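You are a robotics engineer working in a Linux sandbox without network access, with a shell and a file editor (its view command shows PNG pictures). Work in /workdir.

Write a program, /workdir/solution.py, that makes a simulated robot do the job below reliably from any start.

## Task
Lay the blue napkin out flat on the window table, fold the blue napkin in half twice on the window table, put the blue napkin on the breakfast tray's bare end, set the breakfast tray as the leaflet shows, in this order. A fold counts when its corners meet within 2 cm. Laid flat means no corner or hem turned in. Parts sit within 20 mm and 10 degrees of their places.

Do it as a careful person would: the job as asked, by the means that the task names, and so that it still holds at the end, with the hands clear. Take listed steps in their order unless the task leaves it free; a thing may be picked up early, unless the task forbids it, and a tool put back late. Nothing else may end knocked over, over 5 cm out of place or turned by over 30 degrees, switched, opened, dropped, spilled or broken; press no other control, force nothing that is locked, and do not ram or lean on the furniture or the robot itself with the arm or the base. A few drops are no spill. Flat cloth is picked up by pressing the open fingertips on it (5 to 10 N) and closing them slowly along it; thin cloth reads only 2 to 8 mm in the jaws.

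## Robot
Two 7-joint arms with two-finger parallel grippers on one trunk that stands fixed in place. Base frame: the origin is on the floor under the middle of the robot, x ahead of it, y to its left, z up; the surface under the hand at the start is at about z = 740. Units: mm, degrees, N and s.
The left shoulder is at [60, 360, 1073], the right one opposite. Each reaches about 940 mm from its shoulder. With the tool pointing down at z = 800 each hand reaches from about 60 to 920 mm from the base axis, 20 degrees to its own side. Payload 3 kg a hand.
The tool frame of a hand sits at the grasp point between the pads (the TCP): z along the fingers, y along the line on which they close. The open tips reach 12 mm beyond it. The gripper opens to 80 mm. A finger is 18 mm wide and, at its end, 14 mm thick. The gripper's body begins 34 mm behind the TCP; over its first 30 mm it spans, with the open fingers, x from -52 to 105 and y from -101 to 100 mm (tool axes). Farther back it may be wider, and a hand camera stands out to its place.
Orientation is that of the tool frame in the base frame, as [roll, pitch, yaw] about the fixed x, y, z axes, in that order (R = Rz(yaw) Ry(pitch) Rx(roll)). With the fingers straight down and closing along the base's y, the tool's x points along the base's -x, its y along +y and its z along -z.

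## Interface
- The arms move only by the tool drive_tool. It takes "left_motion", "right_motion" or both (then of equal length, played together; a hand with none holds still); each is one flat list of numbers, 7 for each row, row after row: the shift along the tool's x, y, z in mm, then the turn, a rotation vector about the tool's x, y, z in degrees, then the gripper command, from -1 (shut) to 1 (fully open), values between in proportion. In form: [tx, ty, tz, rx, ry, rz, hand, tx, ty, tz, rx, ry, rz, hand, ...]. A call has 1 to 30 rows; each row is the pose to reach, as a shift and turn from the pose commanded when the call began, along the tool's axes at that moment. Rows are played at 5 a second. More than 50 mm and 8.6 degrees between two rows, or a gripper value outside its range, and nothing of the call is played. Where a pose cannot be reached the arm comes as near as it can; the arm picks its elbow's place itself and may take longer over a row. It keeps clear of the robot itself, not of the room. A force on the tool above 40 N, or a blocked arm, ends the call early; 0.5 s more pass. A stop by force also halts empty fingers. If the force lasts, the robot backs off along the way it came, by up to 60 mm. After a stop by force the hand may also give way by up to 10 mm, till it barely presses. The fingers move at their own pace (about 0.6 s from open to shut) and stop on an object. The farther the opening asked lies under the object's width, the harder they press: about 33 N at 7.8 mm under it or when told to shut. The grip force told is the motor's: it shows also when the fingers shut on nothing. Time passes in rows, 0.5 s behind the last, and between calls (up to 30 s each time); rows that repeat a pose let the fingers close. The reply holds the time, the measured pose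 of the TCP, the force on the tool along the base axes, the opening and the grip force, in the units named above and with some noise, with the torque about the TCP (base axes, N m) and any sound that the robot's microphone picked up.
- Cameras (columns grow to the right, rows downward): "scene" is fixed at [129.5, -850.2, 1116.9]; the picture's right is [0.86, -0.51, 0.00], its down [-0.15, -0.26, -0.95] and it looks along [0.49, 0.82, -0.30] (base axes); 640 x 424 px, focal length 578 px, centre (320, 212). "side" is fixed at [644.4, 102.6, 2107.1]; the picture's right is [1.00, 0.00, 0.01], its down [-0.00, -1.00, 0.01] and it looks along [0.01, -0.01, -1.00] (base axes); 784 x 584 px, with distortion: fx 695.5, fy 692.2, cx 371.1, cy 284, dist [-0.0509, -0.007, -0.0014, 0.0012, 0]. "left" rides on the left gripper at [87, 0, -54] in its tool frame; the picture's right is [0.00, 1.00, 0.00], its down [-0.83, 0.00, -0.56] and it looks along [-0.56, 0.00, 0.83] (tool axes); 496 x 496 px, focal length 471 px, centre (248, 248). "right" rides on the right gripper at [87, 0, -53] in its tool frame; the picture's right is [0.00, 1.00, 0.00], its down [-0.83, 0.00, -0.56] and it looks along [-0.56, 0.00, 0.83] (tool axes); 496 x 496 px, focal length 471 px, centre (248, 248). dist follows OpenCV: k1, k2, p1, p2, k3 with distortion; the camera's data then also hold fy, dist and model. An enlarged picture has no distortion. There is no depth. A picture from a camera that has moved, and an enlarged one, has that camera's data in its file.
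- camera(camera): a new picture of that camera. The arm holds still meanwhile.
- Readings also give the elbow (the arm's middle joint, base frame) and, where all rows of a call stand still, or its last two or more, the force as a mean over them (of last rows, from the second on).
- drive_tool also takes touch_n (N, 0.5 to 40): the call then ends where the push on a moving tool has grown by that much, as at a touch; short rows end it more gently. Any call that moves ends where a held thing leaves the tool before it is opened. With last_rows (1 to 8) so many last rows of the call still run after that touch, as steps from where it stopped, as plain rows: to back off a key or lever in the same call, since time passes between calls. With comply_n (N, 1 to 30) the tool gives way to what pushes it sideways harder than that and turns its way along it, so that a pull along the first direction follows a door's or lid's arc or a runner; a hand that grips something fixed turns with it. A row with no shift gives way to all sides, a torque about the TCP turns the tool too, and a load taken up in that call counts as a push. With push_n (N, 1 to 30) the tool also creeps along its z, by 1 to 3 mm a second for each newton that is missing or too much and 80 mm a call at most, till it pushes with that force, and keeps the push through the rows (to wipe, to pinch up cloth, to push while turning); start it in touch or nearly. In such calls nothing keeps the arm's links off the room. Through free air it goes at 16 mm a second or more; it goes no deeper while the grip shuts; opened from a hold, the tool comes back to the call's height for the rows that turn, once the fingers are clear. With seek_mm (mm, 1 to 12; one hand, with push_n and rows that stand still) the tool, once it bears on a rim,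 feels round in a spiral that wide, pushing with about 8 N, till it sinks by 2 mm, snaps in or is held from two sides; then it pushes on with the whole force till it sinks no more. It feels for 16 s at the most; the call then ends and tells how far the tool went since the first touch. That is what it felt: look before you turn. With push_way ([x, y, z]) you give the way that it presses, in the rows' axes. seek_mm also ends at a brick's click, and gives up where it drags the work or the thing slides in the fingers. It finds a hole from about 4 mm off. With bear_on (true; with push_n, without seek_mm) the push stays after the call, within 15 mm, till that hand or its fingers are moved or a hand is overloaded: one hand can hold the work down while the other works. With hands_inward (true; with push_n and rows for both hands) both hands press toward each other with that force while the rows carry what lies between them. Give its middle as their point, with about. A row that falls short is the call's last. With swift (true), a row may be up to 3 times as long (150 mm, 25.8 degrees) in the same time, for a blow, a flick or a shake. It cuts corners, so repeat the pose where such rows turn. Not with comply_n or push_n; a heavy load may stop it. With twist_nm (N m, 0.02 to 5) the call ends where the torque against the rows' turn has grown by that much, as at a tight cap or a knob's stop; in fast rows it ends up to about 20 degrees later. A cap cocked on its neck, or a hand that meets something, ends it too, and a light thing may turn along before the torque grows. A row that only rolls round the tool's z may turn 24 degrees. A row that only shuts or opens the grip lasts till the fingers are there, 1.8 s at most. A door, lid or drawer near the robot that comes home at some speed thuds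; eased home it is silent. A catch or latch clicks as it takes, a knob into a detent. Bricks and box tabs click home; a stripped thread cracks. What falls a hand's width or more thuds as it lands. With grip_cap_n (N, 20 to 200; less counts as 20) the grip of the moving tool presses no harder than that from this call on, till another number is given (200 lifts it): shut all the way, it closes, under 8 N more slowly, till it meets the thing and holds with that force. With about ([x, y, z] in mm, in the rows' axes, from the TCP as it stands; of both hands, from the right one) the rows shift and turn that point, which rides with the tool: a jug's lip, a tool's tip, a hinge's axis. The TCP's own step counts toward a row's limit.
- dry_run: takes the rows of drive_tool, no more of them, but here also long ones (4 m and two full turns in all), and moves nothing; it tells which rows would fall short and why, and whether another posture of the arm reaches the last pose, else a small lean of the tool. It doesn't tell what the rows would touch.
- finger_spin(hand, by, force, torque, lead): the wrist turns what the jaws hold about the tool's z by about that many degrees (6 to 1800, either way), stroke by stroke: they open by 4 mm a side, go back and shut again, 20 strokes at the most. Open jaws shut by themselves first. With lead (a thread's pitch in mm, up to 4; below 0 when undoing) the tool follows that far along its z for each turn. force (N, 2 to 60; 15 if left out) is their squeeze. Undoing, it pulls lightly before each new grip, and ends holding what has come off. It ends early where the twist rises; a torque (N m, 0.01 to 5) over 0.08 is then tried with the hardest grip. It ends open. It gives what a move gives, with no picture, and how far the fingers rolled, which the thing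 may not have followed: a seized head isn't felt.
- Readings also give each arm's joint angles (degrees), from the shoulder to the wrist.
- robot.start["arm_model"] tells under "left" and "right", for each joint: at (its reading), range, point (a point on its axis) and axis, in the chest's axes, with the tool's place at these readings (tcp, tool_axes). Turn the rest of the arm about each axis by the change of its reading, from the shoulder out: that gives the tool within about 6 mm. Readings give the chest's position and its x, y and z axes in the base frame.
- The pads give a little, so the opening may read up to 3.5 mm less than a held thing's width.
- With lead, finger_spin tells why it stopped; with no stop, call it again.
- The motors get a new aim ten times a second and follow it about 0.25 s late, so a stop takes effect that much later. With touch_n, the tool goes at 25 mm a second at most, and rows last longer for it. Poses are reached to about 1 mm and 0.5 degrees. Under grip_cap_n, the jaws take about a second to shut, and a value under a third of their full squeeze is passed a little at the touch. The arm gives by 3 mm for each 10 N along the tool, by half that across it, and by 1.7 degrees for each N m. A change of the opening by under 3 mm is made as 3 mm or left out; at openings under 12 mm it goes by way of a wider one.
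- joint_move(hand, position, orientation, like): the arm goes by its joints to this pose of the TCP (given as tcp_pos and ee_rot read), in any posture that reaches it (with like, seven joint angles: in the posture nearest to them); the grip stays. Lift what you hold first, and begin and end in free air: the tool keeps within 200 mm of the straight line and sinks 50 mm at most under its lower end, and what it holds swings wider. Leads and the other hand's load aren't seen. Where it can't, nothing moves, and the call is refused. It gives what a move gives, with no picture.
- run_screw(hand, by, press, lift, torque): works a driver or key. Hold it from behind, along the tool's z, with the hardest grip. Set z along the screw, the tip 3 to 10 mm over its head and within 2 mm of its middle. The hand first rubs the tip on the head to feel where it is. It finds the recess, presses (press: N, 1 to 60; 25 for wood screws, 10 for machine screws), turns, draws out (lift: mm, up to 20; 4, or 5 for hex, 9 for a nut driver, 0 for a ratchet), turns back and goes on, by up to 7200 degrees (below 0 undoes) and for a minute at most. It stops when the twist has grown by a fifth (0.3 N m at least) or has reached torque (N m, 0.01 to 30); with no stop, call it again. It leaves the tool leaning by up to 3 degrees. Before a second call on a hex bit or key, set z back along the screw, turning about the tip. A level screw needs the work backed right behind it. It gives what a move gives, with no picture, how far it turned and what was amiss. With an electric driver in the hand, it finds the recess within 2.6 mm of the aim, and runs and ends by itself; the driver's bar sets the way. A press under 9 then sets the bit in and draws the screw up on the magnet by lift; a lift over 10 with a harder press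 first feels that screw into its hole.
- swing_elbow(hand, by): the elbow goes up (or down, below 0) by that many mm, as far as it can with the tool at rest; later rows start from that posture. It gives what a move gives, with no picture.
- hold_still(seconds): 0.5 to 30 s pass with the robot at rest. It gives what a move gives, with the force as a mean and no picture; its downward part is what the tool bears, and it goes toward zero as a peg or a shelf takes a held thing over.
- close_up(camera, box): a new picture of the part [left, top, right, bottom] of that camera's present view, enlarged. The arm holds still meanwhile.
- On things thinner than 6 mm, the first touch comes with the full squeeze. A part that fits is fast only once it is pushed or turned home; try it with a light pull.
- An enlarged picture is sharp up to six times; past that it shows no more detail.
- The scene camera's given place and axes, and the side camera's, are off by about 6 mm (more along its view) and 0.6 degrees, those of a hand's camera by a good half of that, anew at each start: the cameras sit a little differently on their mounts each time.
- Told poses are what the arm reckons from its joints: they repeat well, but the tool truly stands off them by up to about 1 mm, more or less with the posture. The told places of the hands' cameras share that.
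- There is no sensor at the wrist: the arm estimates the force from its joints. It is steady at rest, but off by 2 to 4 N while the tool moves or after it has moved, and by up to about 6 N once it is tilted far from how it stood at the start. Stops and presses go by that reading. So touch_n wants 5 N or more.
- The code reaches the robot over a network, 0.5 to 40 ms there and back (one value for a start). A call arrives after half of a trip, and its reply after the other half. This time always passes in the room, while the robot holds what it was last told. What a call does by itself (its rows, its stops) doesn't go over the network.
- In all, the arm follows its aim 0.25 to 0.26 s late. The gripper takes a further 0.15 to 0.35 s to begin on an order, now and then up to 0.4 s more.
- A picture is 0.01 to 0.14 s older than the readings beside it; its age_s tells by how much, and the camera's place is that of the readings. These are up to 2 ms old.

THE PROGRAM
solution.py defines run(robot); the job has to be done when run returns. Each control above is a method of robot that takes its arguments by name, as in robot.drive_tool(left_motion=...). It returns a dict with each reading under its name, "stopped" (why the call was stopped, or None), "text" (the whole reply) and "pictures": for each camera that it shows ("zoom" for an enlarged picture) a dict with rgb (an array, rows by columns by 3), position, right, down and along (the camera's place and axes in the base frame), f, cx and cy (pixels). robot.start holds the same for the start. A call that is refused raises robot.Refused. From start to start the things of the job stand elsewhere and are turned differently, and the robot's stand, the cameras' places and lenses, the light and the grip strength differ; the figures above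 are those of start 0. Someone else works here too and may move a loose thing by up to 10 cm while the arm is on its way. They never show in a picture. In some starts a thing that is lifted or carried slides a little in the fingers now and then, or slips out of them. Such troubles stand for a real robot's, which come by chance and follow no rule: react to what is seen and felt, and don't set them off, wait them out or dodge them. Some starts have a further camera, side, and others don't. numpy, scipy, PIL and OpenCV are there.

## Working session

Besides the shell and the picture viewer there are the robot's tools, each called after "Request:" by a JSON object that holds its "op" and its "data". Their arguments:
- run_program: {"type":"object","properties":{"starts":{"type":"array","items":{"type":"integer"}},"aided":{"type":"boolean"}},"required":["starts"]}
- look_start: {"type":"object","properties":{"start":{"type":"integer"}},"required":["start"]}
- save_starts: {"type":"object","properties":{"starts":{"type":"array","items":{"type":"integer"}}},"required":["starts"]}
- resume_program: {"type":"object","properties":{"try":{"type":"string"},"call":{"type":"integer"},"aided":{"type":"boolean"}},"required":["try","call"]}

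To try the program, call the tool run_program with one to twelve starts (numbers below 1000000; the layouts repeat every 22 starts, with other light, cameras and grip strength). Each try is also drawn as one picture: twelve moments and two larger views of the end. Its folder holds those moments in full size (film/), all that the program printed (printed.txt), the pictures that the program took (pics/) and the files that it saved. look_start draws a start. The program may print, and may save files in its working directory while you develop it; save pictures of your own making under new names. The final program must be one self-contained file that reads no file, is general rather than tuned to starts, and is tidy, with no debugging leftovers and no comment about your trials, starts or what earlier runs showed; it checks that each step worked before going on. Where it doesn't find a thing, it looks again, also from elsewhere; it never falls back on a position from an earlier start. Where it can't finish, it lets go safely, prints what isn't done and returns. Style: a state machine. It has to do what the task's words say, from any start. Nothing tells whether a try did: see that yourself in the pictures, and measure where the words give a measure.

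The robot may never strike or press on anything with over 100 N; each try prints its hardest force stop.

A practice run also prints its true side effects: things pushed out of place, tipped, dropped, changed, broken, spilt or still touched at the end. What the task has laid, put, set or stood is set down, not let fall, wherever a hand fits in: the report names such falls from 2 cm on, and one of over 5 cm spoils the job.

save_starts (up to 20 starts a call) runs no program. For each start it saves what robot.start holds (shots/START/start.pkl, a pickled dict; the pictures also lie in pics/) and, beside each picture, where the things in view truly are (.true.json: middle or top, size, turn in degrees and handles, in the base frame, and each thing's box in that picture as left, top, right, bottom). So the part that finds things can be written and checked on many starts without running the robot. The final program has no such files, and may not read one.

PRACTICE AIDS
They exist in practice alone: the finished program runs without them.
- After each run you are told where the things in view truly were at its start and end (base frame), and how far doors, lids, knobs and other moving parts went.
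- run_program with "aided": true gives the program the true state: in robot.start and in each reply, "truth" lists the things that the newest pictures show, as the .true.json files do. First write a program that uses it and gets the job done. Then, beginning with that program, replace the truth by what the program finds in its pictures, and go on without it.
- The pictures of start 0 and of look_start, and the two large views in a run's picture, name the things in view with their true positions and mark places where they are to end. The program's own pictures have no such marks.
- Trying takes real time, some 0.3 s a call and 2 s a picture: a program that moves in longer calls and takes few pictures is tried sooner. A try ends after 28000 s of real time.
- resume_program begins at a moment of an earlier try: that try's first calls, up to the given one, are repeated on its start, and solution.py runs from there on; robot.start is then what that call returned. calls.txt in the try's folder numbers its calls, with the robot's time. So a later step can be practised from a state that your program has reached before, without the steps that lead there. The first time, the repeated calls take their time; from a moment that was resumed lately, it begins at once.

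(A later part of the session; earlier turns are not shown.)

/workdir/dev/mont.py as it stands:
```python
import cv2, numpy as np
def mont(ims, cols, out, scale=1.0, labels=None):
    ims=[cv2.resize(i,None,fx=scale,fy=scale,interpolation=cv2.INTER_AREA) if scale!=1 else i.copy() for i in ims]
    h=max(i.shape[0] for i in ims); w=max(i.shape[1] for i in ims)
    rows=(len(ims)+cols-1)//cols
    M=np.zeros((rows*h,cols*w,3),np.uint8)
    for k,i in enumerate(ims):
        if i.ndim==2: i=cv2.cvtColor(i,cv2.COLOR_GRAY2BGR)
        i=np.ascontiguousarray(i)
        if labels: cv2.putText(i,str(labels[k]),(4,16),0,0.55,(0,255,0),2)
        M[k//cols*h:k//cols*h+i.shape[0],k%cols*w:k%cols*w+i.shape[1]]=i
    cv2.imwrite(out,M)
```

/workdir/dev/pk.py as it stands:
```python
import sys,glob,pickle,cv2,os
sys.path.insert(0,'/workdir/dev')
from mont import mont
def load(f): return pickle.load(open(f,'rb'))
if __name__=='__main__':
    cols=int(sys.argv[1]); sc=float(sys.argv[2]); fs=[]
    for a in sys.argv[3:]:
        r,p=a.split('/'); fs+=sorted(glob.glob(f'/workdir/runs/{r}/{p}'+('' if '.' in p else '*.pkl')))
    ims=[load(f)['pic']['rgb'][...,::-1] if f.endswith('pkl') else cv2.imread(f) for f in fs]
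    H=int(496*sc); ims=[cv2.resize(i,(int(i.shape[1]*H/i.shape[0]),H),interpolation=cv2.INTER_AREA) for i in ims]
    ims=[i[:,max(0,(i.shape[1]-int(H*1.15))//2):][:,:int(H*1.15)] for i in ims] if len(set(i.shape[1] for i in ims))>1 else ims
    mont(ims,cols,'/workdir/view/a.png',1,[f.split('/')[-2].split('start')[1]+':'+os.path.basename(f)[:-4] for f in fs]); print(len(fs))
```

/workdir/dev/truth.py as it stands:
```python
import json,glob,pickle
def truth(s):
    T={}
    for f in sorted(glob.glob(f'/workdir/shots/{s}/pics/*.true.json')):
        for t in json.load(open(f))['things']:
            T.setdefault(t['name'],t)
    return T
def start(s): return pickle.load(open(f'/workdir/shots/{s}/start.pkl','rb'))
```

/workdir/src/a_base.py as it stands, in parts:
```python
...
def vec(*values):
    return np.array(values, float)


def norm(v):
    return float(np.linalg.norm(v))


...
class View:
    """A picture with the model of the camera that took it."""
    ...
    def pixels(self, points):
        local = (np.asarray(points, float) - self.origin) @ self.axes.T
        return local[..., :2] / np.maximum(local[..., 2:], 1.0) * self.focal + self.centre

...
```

View /workdir/view/a.png

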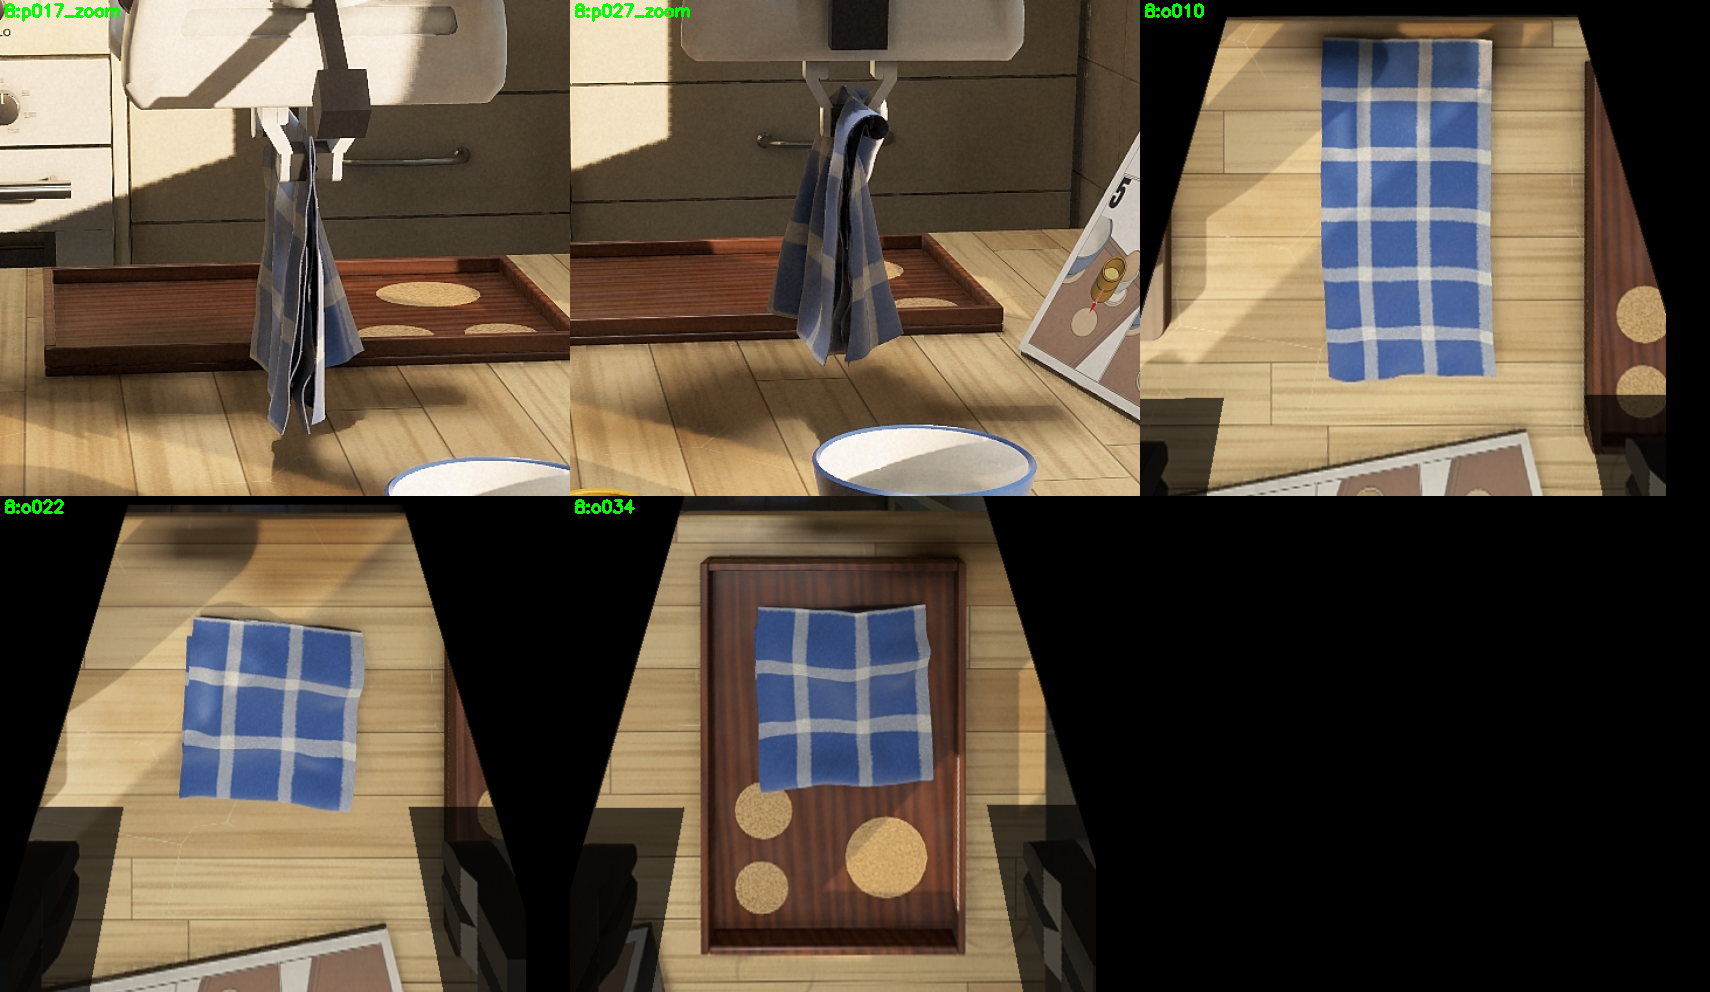

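```bash
cd /workdir && cp solution.py dev/exp013.py; python3 dev/pk.py 5 0.8 '009_start0/p00[2-8]' '009_start7/p00[2-8]' '009_start8/p00[2-8]'
```

```text
15
```

View /workdir/view/a.png

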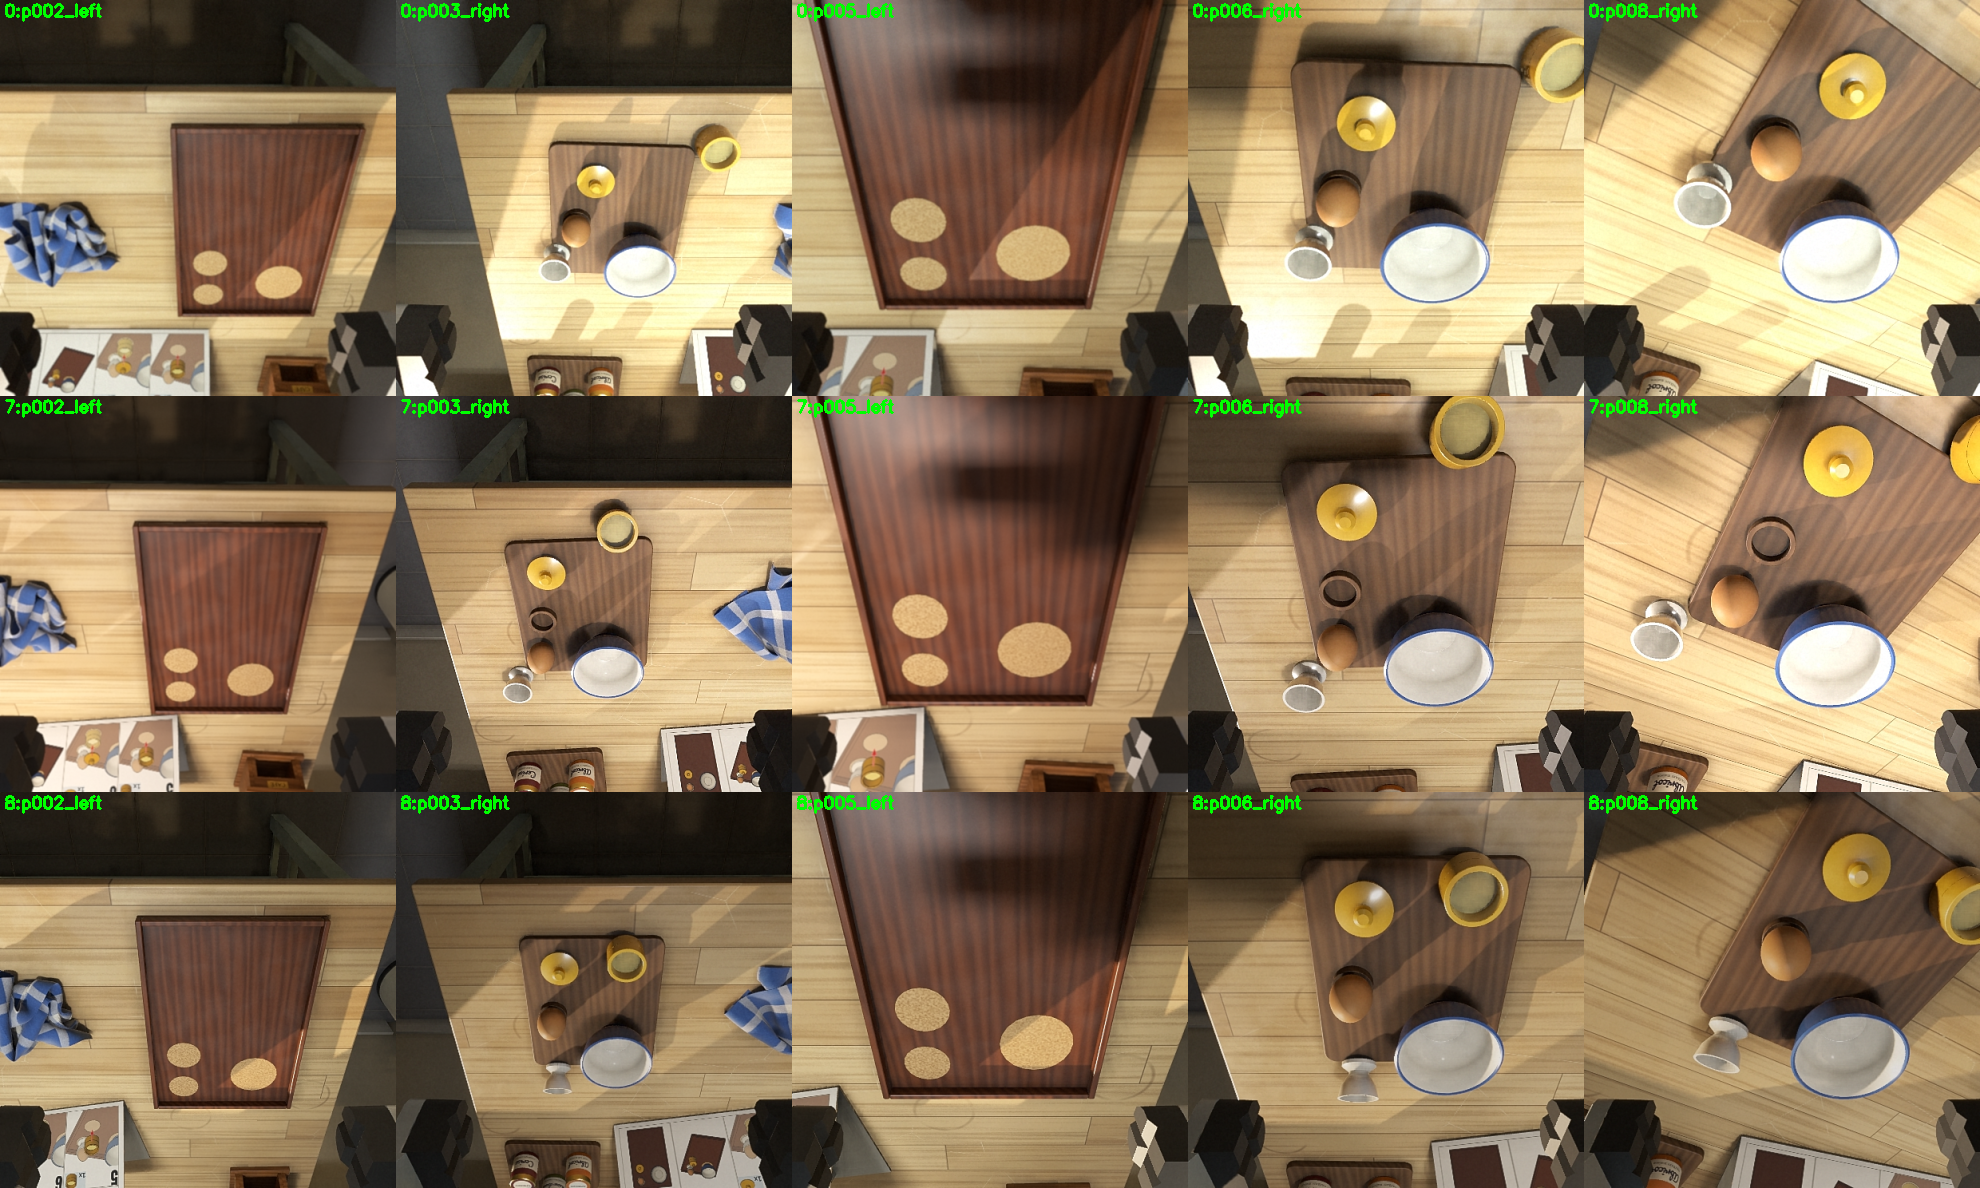

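```bash
cd /workdir && python3 - <<'EOF'
import pickle,sys,json,collections,numpy as np
sys.path.insert(0,'dev')
from truth import *
d=pickle.load(open('runs/009_start8/p003_right.pkl','rb'))
for t in d['truth']: print({k:v for k,v in t.items()})
S=collections.defaultdict(set)
for s in range(22):
    T=truth(s)
    for n,t in (T.items() if isinstance(T,dict) else [(t['name'],t) for t in T]):
        S[n].add(tuple(t.get('size',())))
for n in S: print(n,list(S[n])[:7])
EOF
```

```text
{'name': 'blue napkin', 'centre': [716.0, 63.0, 760.0], 'corners': [[660.0, 127.0, 750.0], [641.0, -21.0, 741.0], [724.0, -55.0, 741.0], [766.0, 163.0, 752.0]], 'top_z': 812.0, 'own_corners': [[721.0, 94.0, 741.0], [766.0, 163.0, 752.0], [681.0, -27.0, 741.0], [641.0, -21.0, 741.0]], 'lies_open': 0.2}
{'name': 'window table', 'top': [925.0, 50.0, 740.0], 'size': [1070.0, 800.0], 'yaw': -90.0}
{'name': "breakfast tray's bare end", 'top': [673.0, 375.0, 747.0], 'size': [226.0, 206.0], 'yaw': -90.0}
{'name': 'coffee bowl', 'centre': [765.0, -225.0, 782.0], 'size': [106.0, 103.0, 61.0], 'yaw': -90.0, 'tilt': 0, 'foot_top_z': [752.0, 813.0]}
{'name': 'egg cup', 'centre': [844.0, -319.0, 768.0], 'size': [48.0, 48.0, 42.0], 'yaw': -14.0, 'tilt': 29, 'foot_top_z': [736.0, 801.0]}
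{'name': 'butter pot', 'centre': [609.0, -215.0, 772.0], 'size': [50.0, 50.0, 40.0], 'yaw': 31.0, 'tilt': 0, 'foot_top_z': [752.0, 792.0]}
{'name': 'boiled egg', 'centre': [715.0, -320.0, 780.0], 'size': [42.0, 42.0, 54.0], 'yaw': -90.0, 'tilt': 0, 'foot_top_z': [753.0, 808.0]}
{'name': 'butter pot lid', 'centre': [632.0, -305.0, 767.0], 'size': [52.0, 52.0, 30.0], 'yaw': -90.0, 'tilt': 0, 'foot_top_z': [752.0, 782.0]}
blue napkin [()]
window table [(1070.0, 800.0)]
breakfast tray's bare end [(226.0, 206.0)]
coffee bowl [(106.0, 103.0, 61.0)]
egg cup [(48.0, 48.0, 42.0)]
butter pot [(50.0, 50.0, 40.0)]
boiled egg [(42.0, 42.0, 54.0)]
butter pot lid [(52.0, 52.0, 30.0)]
crockery board [(200.0, 240.0, 23.0)]
breakfast tray [(250.0, 370.0, 20.0)]
breakfast leaflet [(420.0, 193.0, 265.0)]
```

```bash
cd /workdir && python3 - <<'EOF'
import pickle,sys,cv2,numpy as np
sys.path.insert(0,'dev')
from mont import mont
exec(open('src/a_base.py').read())
ims=[]
for S,p in ((7,'p008'),(8,'p008'),(2,'p008'),(3,'p006')):
    d=pickle.load(open(f'runs/009_start{S}/{p}_right.pkl','rb')); v=View(d['pic'])
    for n in ('egg cup','butter pot','butter pot lid','boiled egg','coffee bowl'):
        t=[t for t in d['truth'] if t['name']==n]
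        if not t: ims.append(np.zeros((330,330,3),np.uint8)); continue
        u=v.pixels(t[0]['centre']); r=(75 if 'bowl' in n else 42)*471/norm(vec(*t[0]['centre'])-v.origin)
        M=np.array([[165/r,0,165-u[0]*165/r],[0,165/r,165-u[1]*165/r]]); ims.append(cv2.warpAffine(v.rgb,M,(330,330),flags=cv2.INTER_CUBIC)[::-1,::-1,::-1])
mont(ims,5,'view/a.png')
EOF
```

```text
(no output)
```

View /workdir/view/a.png

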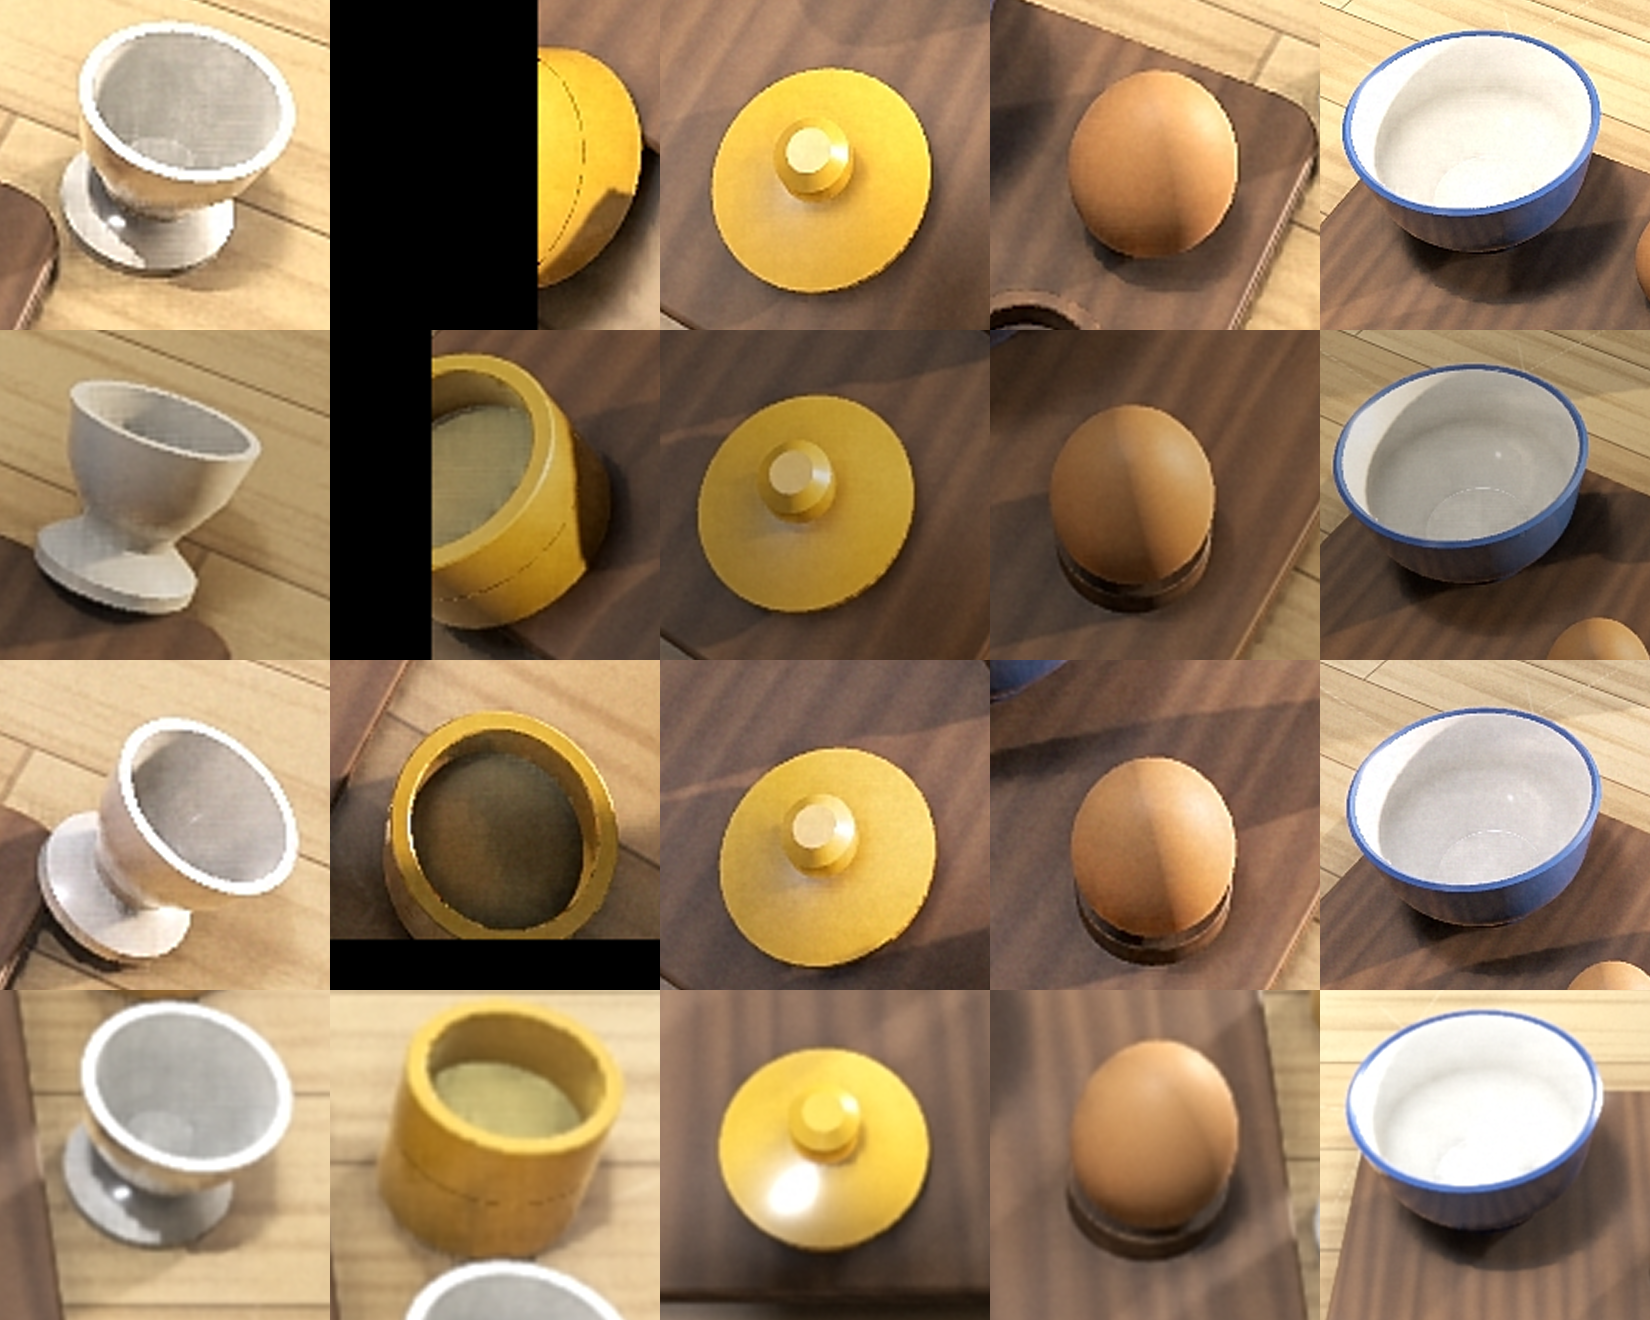

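```bash
cd /workdir && python3 - <<'EOF'
import pickle,sys,cv2,numpy as np,glob
sys.path.insert(0,'dev')
from mont import mont
exec(open('src/a_base.py').read())
ims=[]
for S in (0,1,2,3,7,8):
  for p in ('p008_right','p005_left'):
    d=pickle.load(open(f'runs/009_start{S}/{p}.pkl','rb')); v=View(d['pic']); h=p[5:]
    P=vec(*d['now'][h+'_tcp_pos']); R=Rotation.from_euler('xyz',d['now'][h+'_ee_rot'],degrees=True).as_matrix(); w=d['now'][h+'_width']
    im=(255*(v.rgb/255.)**0.6).astype(np.uint8); k=3; im=cv2.resize(im,None,fx=k,fy=k,interpolation=cv2.INTER_CUBIC)
    for sy in (-1,1):
        for x,z in ((9,12),(-9,12),(9,-6)):
            u=(v.pixels(P+R@vec(x,sy*w/2,z))+.5)*k; cv2.circle(im,tuple(int(a) for a in u),3,(255,0,0),-1)
    W=im.shape[1]; ims.append(np.hstack([im[-400:,:300],im[-400:,-300:]])[...,::-1])
    if p[5]=='r': print(S,v.rgb.shape,v.focal,v.centre,np.round(R.T@(v.origin-P),1))
mont(ims,4,'view/a.png',0.8)
EOF
```

```text
0 (496, 496, 3) [470.6 470.6] [247.5 247.5] [ 86.   -0.6 -53.9]
1 (496, 496, 3) [470.6 470.6] [247.5 247.5] [ 86.6   0.6 -53.6]
2 (496, 496, 3) [470.6 470.6] [247.5 247.5] [ 87.   -0.1 -53.8]
3 (496, 496, 3) [470.6 470.6] [247.5 247.5] [ 86.7   0.5 -53.7]
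7 (496, 496, 3) [470.6 470.6] [247.5 247.5] [ 86.2   0.3 -53.7]
8 (496, 496, 3) [470.6 470.6] [247.5 247.5] [ 86.4  -0.6 -54.1]
```

View /workdir/view/a.png

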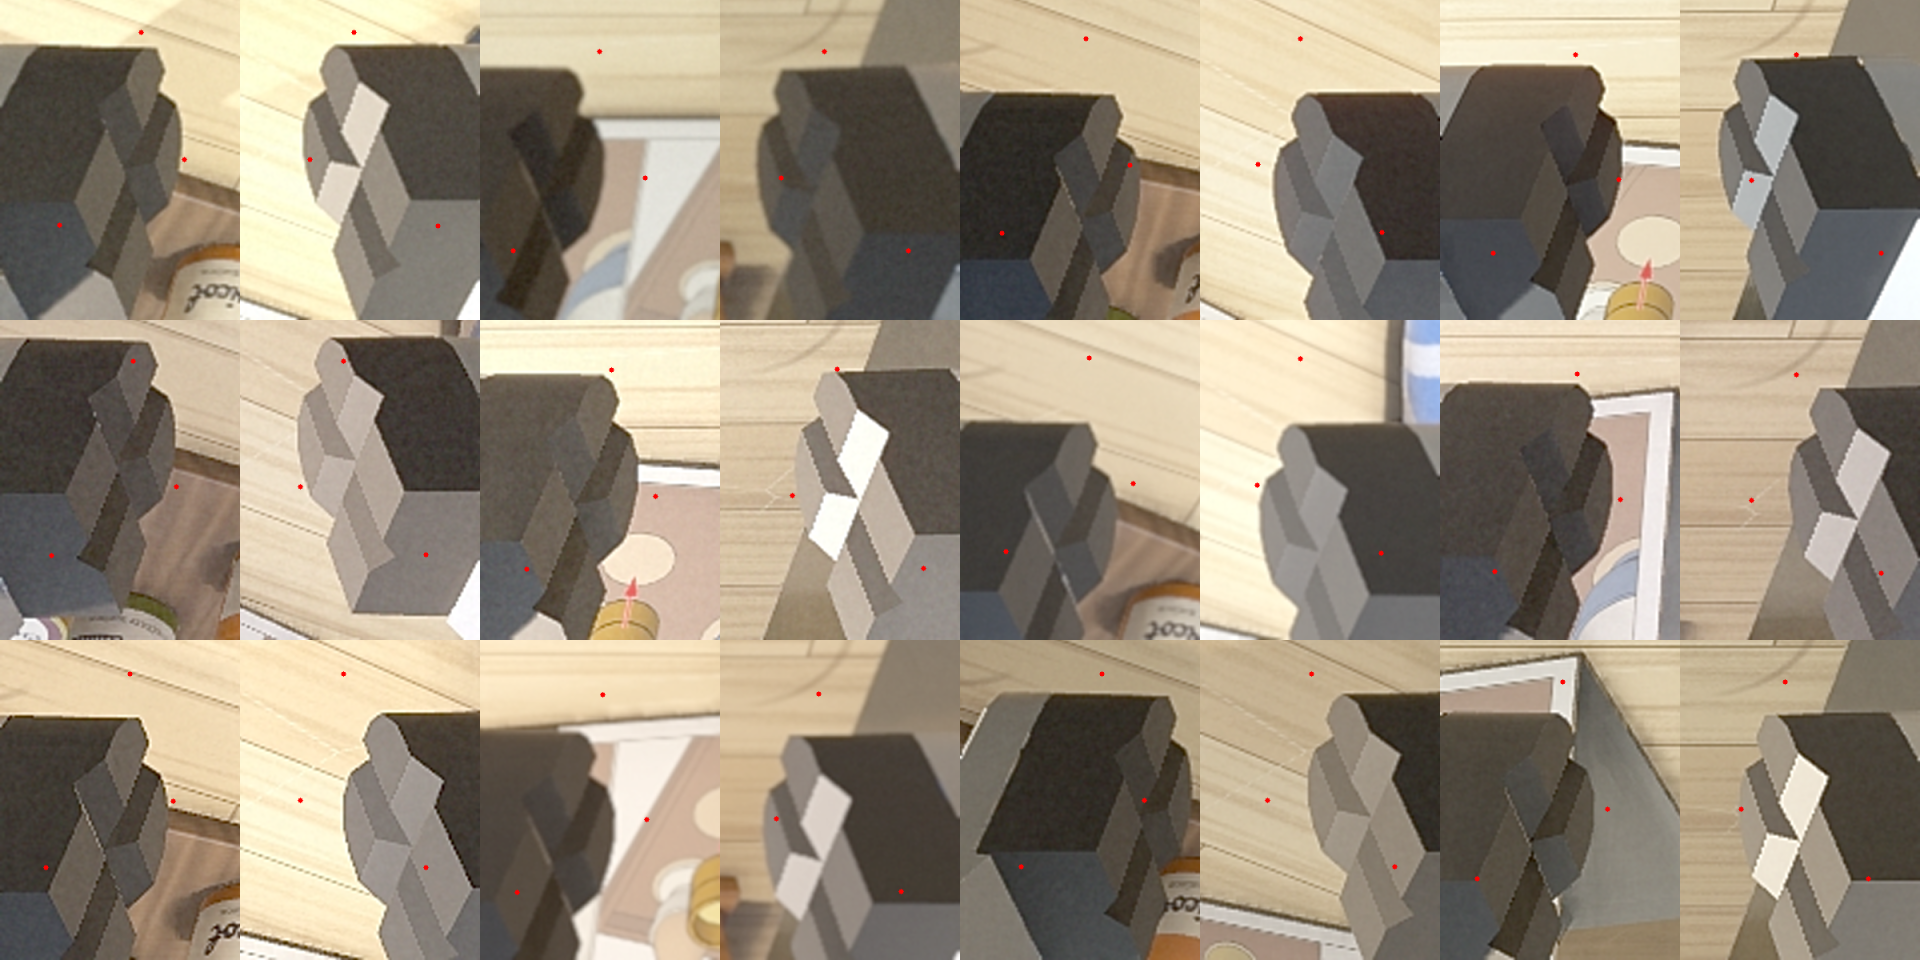

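```bash
cd /workdir; ls; ls src dev runs | head -100; cat src/a_base.py src/b_arms.py
```

```text
dev
pics
runs
shots
solution.py
src
start0
view
dev:
__pycache__
at.py
dbg.py
exp.py
exp009.py
exp013.py
fx.py
lib.py
mont.py
pk.py
show.py
truth.py

runs:
003_start0
004_start0
005_start1
005_start4
006_start1
006_start2
006_start4
006_start6
007_start4
008_start0
008_start1
008_start10
008_start11
008_start2
008_start3
008_start4
008_start5
008_start6
008_start7
008_start8
008_start9
009_start0
009_start1
009_start10
009_start11
009_start2
009_start3
009_start4
009_start5
009_start6
009_start7
009_start8
009_start9
010_start11
011_start2
012_start8
013_start8

src:
a_base.py
b_arms.py
c_cloth.py
import cv2
import numpy as np
from scipy import ndimage, optimize
from scipy.spatial.transform import Rotation

HANDS = ("left", "right")
SIDE = {"left": 1.0, "right": -1.0}
OTHER = {"left": "right", "right": "left"}


# ---------------------------------------------------------------- geometry

def vec(*values):
    return np.array(values, float)


def norm(v):
    return float(np.linalg.norm(v))


def unit(v):
    return np.asarray(v, float) / max(norm(v), 1e-9)


def heading(degrees):
    return vec(np.cos(np.radians(degrees)), np.sin(np.radians(degrees)))


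def azimuth(v):
    return float(np.degrees(np.arctan2(v[1], v[0])))


def across(v):
    return vec(-v[1], v[0])


def wrap(angle, period=360.0):
    return (angle + period / 2) % period - period / 2


def at(xy, z):
    return vec(xy[0], xy[1], z)


class Pose:
    """A hand pose: the fingers point down, roll by `yaw` about the vertical (0: they
    close along y, the camera is on the robot's side) and then lean by |lean| degrees
    toward the horizontal direction `lean`."""

    DOWN = np.diag([-1.0, 1.0, -1.0])

    def __init__(self, p, yaw=0.0, lean=(0.0, 0.0)):
        self.p = np.array(p, float)
        self.yaw = float(yaw)
        self.lean = np.array(lean, float)

    @staticmethod
    def swing(lean):
        return Rotation.from_rotvec([lean[1], -lean[0], 0.0], degrees=True).as_matrix()

    @classmethod
    def from_axes(cls, p, axes, near_yaw):
        fingers = axes[:, 2]
        lean = unit(fingers[:2]) * np.degrees(np.arccos(np.clip(-fingers[2], -1, 1)))
        yaw = azimuth(-(cls.swing(lean).T @ axes)[:, 0])
        return cls(p, near_yaw + wrap(yaw - near_yaw), lean)

    @property
    def axes(self):
        roll = Rotation.from_euler("z", self.yaw, degrees=True).as_matrix()
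        return self.swing(self.lean) @ roll @ self.DOWN

    def moved(self, shift):
        return Pose(self.p + shift, self.yaw, self.lean)

    def raised(self, height):
        return self.moved(vec(0, 0, height))

    def placed(self, p):
        return Pose(p, self.yaw, self.lean)

    def toward(self, other, t):
        return Pose(self.p + (other.p - self.p) * t, self.yaw + (other.yaw - self.yaw) * t,
                    self.lean + (other.lean - self.lean) * t)


class View:
    """A picture with the model of the camera that took it."""

    def __init__(self, picture):
        self.rgb = picture["rgb"]
        self.origin = np.array(picture["position"], float)
        self.axes = np.array([picture["right"], picture["down"], picture["along"]], float)
        self.focal = vec(picture["f"], picture.get("fy", picture["f"]))
        self.centre = vec(picture["cx"], picture["cy"]) - 0.5
        self.size = vec(self.rgb.shape[1], self.rgb.shape[0])

    def pixels(self, points):
        local = (np.asarray(points, float) - self.origin) @ self.axes.T
        return local[..., :2] / np.maximum(local[..., 2:], 1.0) * self.focal + self.centre

    def rays(self, pixels):
        flat = (np.asarray(pixels, float) - self.centre) / self.focal
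        return np.concatenate([flat, np.ones_like(flat[..., :1])], -1) @ self.axes

    def on_level(self, pixels, z):
        rays = self.rays(pixels)
        return self.origin + rays * (z - self.origin[2]) / np.minimum(rays[..., 2:], -1e-6)

    def inside(self, pixels, margin=0.0):
        return np.all((pixels >= margin) & (pixels <= self.size - 1 - margin), -1)


# ---------------------------------------------------------------- arms

class Arms:
    """Both arms: readings, reach and smooth moves through waypoints."""

    WRIST_BACK, WRIST_ASIDE, STRETCH = 207.0, 88.0, 703.0
    ROW_TURN = 8.0
    ROLL_RANGE = (-112.0, 202.0)

    def __init__(self, robot):
        self.robot = robot
        self.now = dict(robot.start)
        self.shoulder = {h: vec(60, 360 * SIDE[h], 1073) for h in HANDS}
        for hand, model in robot.start.get("arm_model", {}).items():
            self.shoulder[hand] = vec(*model["point"][0]) + robot.start["chest position"]
        self.opening = {h: 0.0 if self.now[h + "_grip_force"] > 5 else self.width(h) for h in HANDS}

    def call(self, control, **arguments):
        reply = getattr(self.robot, control)(**arguments)
        self.now.update(reply)
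        return reply

    def look(self, hand):
        return View(self.call("camera", camera=hand)["pictures"][hand])

    def width(self, hand):
        return float(self.now[hand + "_width"])

    def force(self, hand):
        return np.array(self.now[hand + "_force"], float)

    def bearing(self, hand, p):
        return azimuth(p[:2] - self.shoulder[hand][:2])

    def pose(self, hand):
        p = np.array(self.now[hand + "_tcp_pos"], float)
        axes = Rotation.from_euler("xyz", self.now[hand + "_ee_rot"], degrees=True).as_matrix()
        wrist_roll = self.now[hand + "_joint angles"][6]
        return Pose.from_axes(p, axes, self.bearing(hand, p) + SIDE[hand] * wrist_roll)

    def stretch(self, hand, pose):
        """The distance from shoulder to wrist that the pose asks for."""
        fingers = pose.axes[:, 2]
        arm = pose.p - self.WRIST_BACK * fingers - self.shoulder[hand]
        along = arm @ fingers
        return float(np.hypot(along, norm(arm - along * fingers) - self.WRIST_ASIDE))

    def can_roll(self, hand, pose):
        roll = SIDE[hand] * (self.bearing(hand, pose.p) - pose.yaw)
        return self.ROLL_RANGE[0] <= roll <= self.ROLL_RANGE[1]

    def reachable(self, hand, pose):
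        return self.stretch(hand, pose) <= self.STRETCH and self.can_roll(hand, pose)

    def within_reach(self, hand, pose):
        """The pose, leant outward as far as the arm needs to get there."""
        outward = heading(self.bearing(hand, pose.p))

        def leant(angle):
            return Pose(pose.p, pose.yaw, pose.lean + outward * angle)

        def excess(angle):
            return self.stretch(hand, leant(angle)) - self.STRETCH - 3

        if excess(0) <= 0:
            return pose
        most = max(5.0, 55.0 - pose.lean @ outward)
        return leant(optimize.brentq(excess, 0, most, xtol=0.05) if excess(most) < 0 else most)

    def rows_along(self, routes, speed, ease):
        """Cuts the routes (equally many waypoints a hand) into rows of bounded length."""
        hands = list(routes)
        fine = {h: [self.pose(h)] for h in hands}
        last = {h: fine[h][0] for h in hands}
        for leg in range(len(routes[hands[0]])):
            ends = {h: routes[h][leg] for h in hands}
            count = 1 + int(max(max(norm(ends[h].p - last[h].p) / 8, abs(ends[h].yaw - last[h].yaw) / 2,
                                    norm(ends[h].lean - last[h].lean) / 2) for h in hands))
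            for h in hands:
                fine[h] += [self.within_reach(h, last[h].toward(ends[h], (i + 1) / count))
                            for i in range(count)]
            last = ends
        cost = np.max([[max(norm(b.p - a.p) / (speed / 5),
                            (abs(b.yaw - a.yaw) ** 2 + norm(b.lean - a.lean) ** 2) ** 0.5 / (self.ROW_TURN - 0.8))
                        for a, b in zip(fine[h], fine[h][1:])] for h in hands], 0)
        done = np.concatenate([[0], np.cumsum(cost + 1e-9)])
        count = max(1, int(np.ceil(done[-1])) + ease)
        index = np.arange(count)
        weights = np.minimum(1, np.minimum(index + 1, count - index) / (ease + 1))
        while weights.sum() < done[-1]:
            weights = np.insert(weights, len(weights) // 2, 1.0)
        marks = np.interp(np.cumsum(weights) / weights.sum() * done[-1], done, np.arange(len(done)))
        lower = np.minimum(marks.astype(int), len(done) - 2)
        return {h: [fine[h][i].toward(fine[h][i + 1], m - i) for i, m in zip(lower, marks)] for h in hands}

    def play(self, rows, openings, **options):
        """Plays poses and openings row by row; gives the reason of an early stop, if any."""
        count = len(next(iter(rows.values())))
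        for first in range(0, count, 30):
            motions = {}
            for hand, poses in rows.items():
                here = self.pose(hand)
                numbers = []
                for pose, opening in zip(poses[first:first + 30], openings[hand][first:first + 30]):
                    turn = Rotation.from_matrix(here.axes.T @ pose.axes).as_rotvec(degrees=True)
                    numbers += [*(here.axes.T @ (pose.p - here.p)), *turn, np.clip(opening / 40 - 1, -1, 1)]
                    self.opening[hand] = opening
                motions[hand + "_motion"] = [float(n) for n in numbers]
            reply = self.call("drive_tool", **motions, **options)
            if reply["stopped"]:
                return reply["stopped"]
        return None

    def move(self, routes, speed=220.0, ease=1, opening=None, dwell=0, **options):
        """Moves one or both hands through their waypoints. `opening` maps a hand to the
        width that it takes on the way."""
        rows = self.rows_along(routes, speed, ease)
        rows = {h: poses + poses[-1:] * dwell for h, poses in rows.items()}
        openings = {h: [(opening or {}).get(h, self.opening[h])] * len(rows[h]) for h in rows}
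        return self.play(rows, openings, **options)

    def grip(self, hands, widths, **options):
        """Steps the jaws of the given hands through the widths, standing still."""
        rows = {h: [self.pose(h)] * len(widths) for h in hands}
        return self.play(rows, {h: list(widths) for h in hands}, **options)
```

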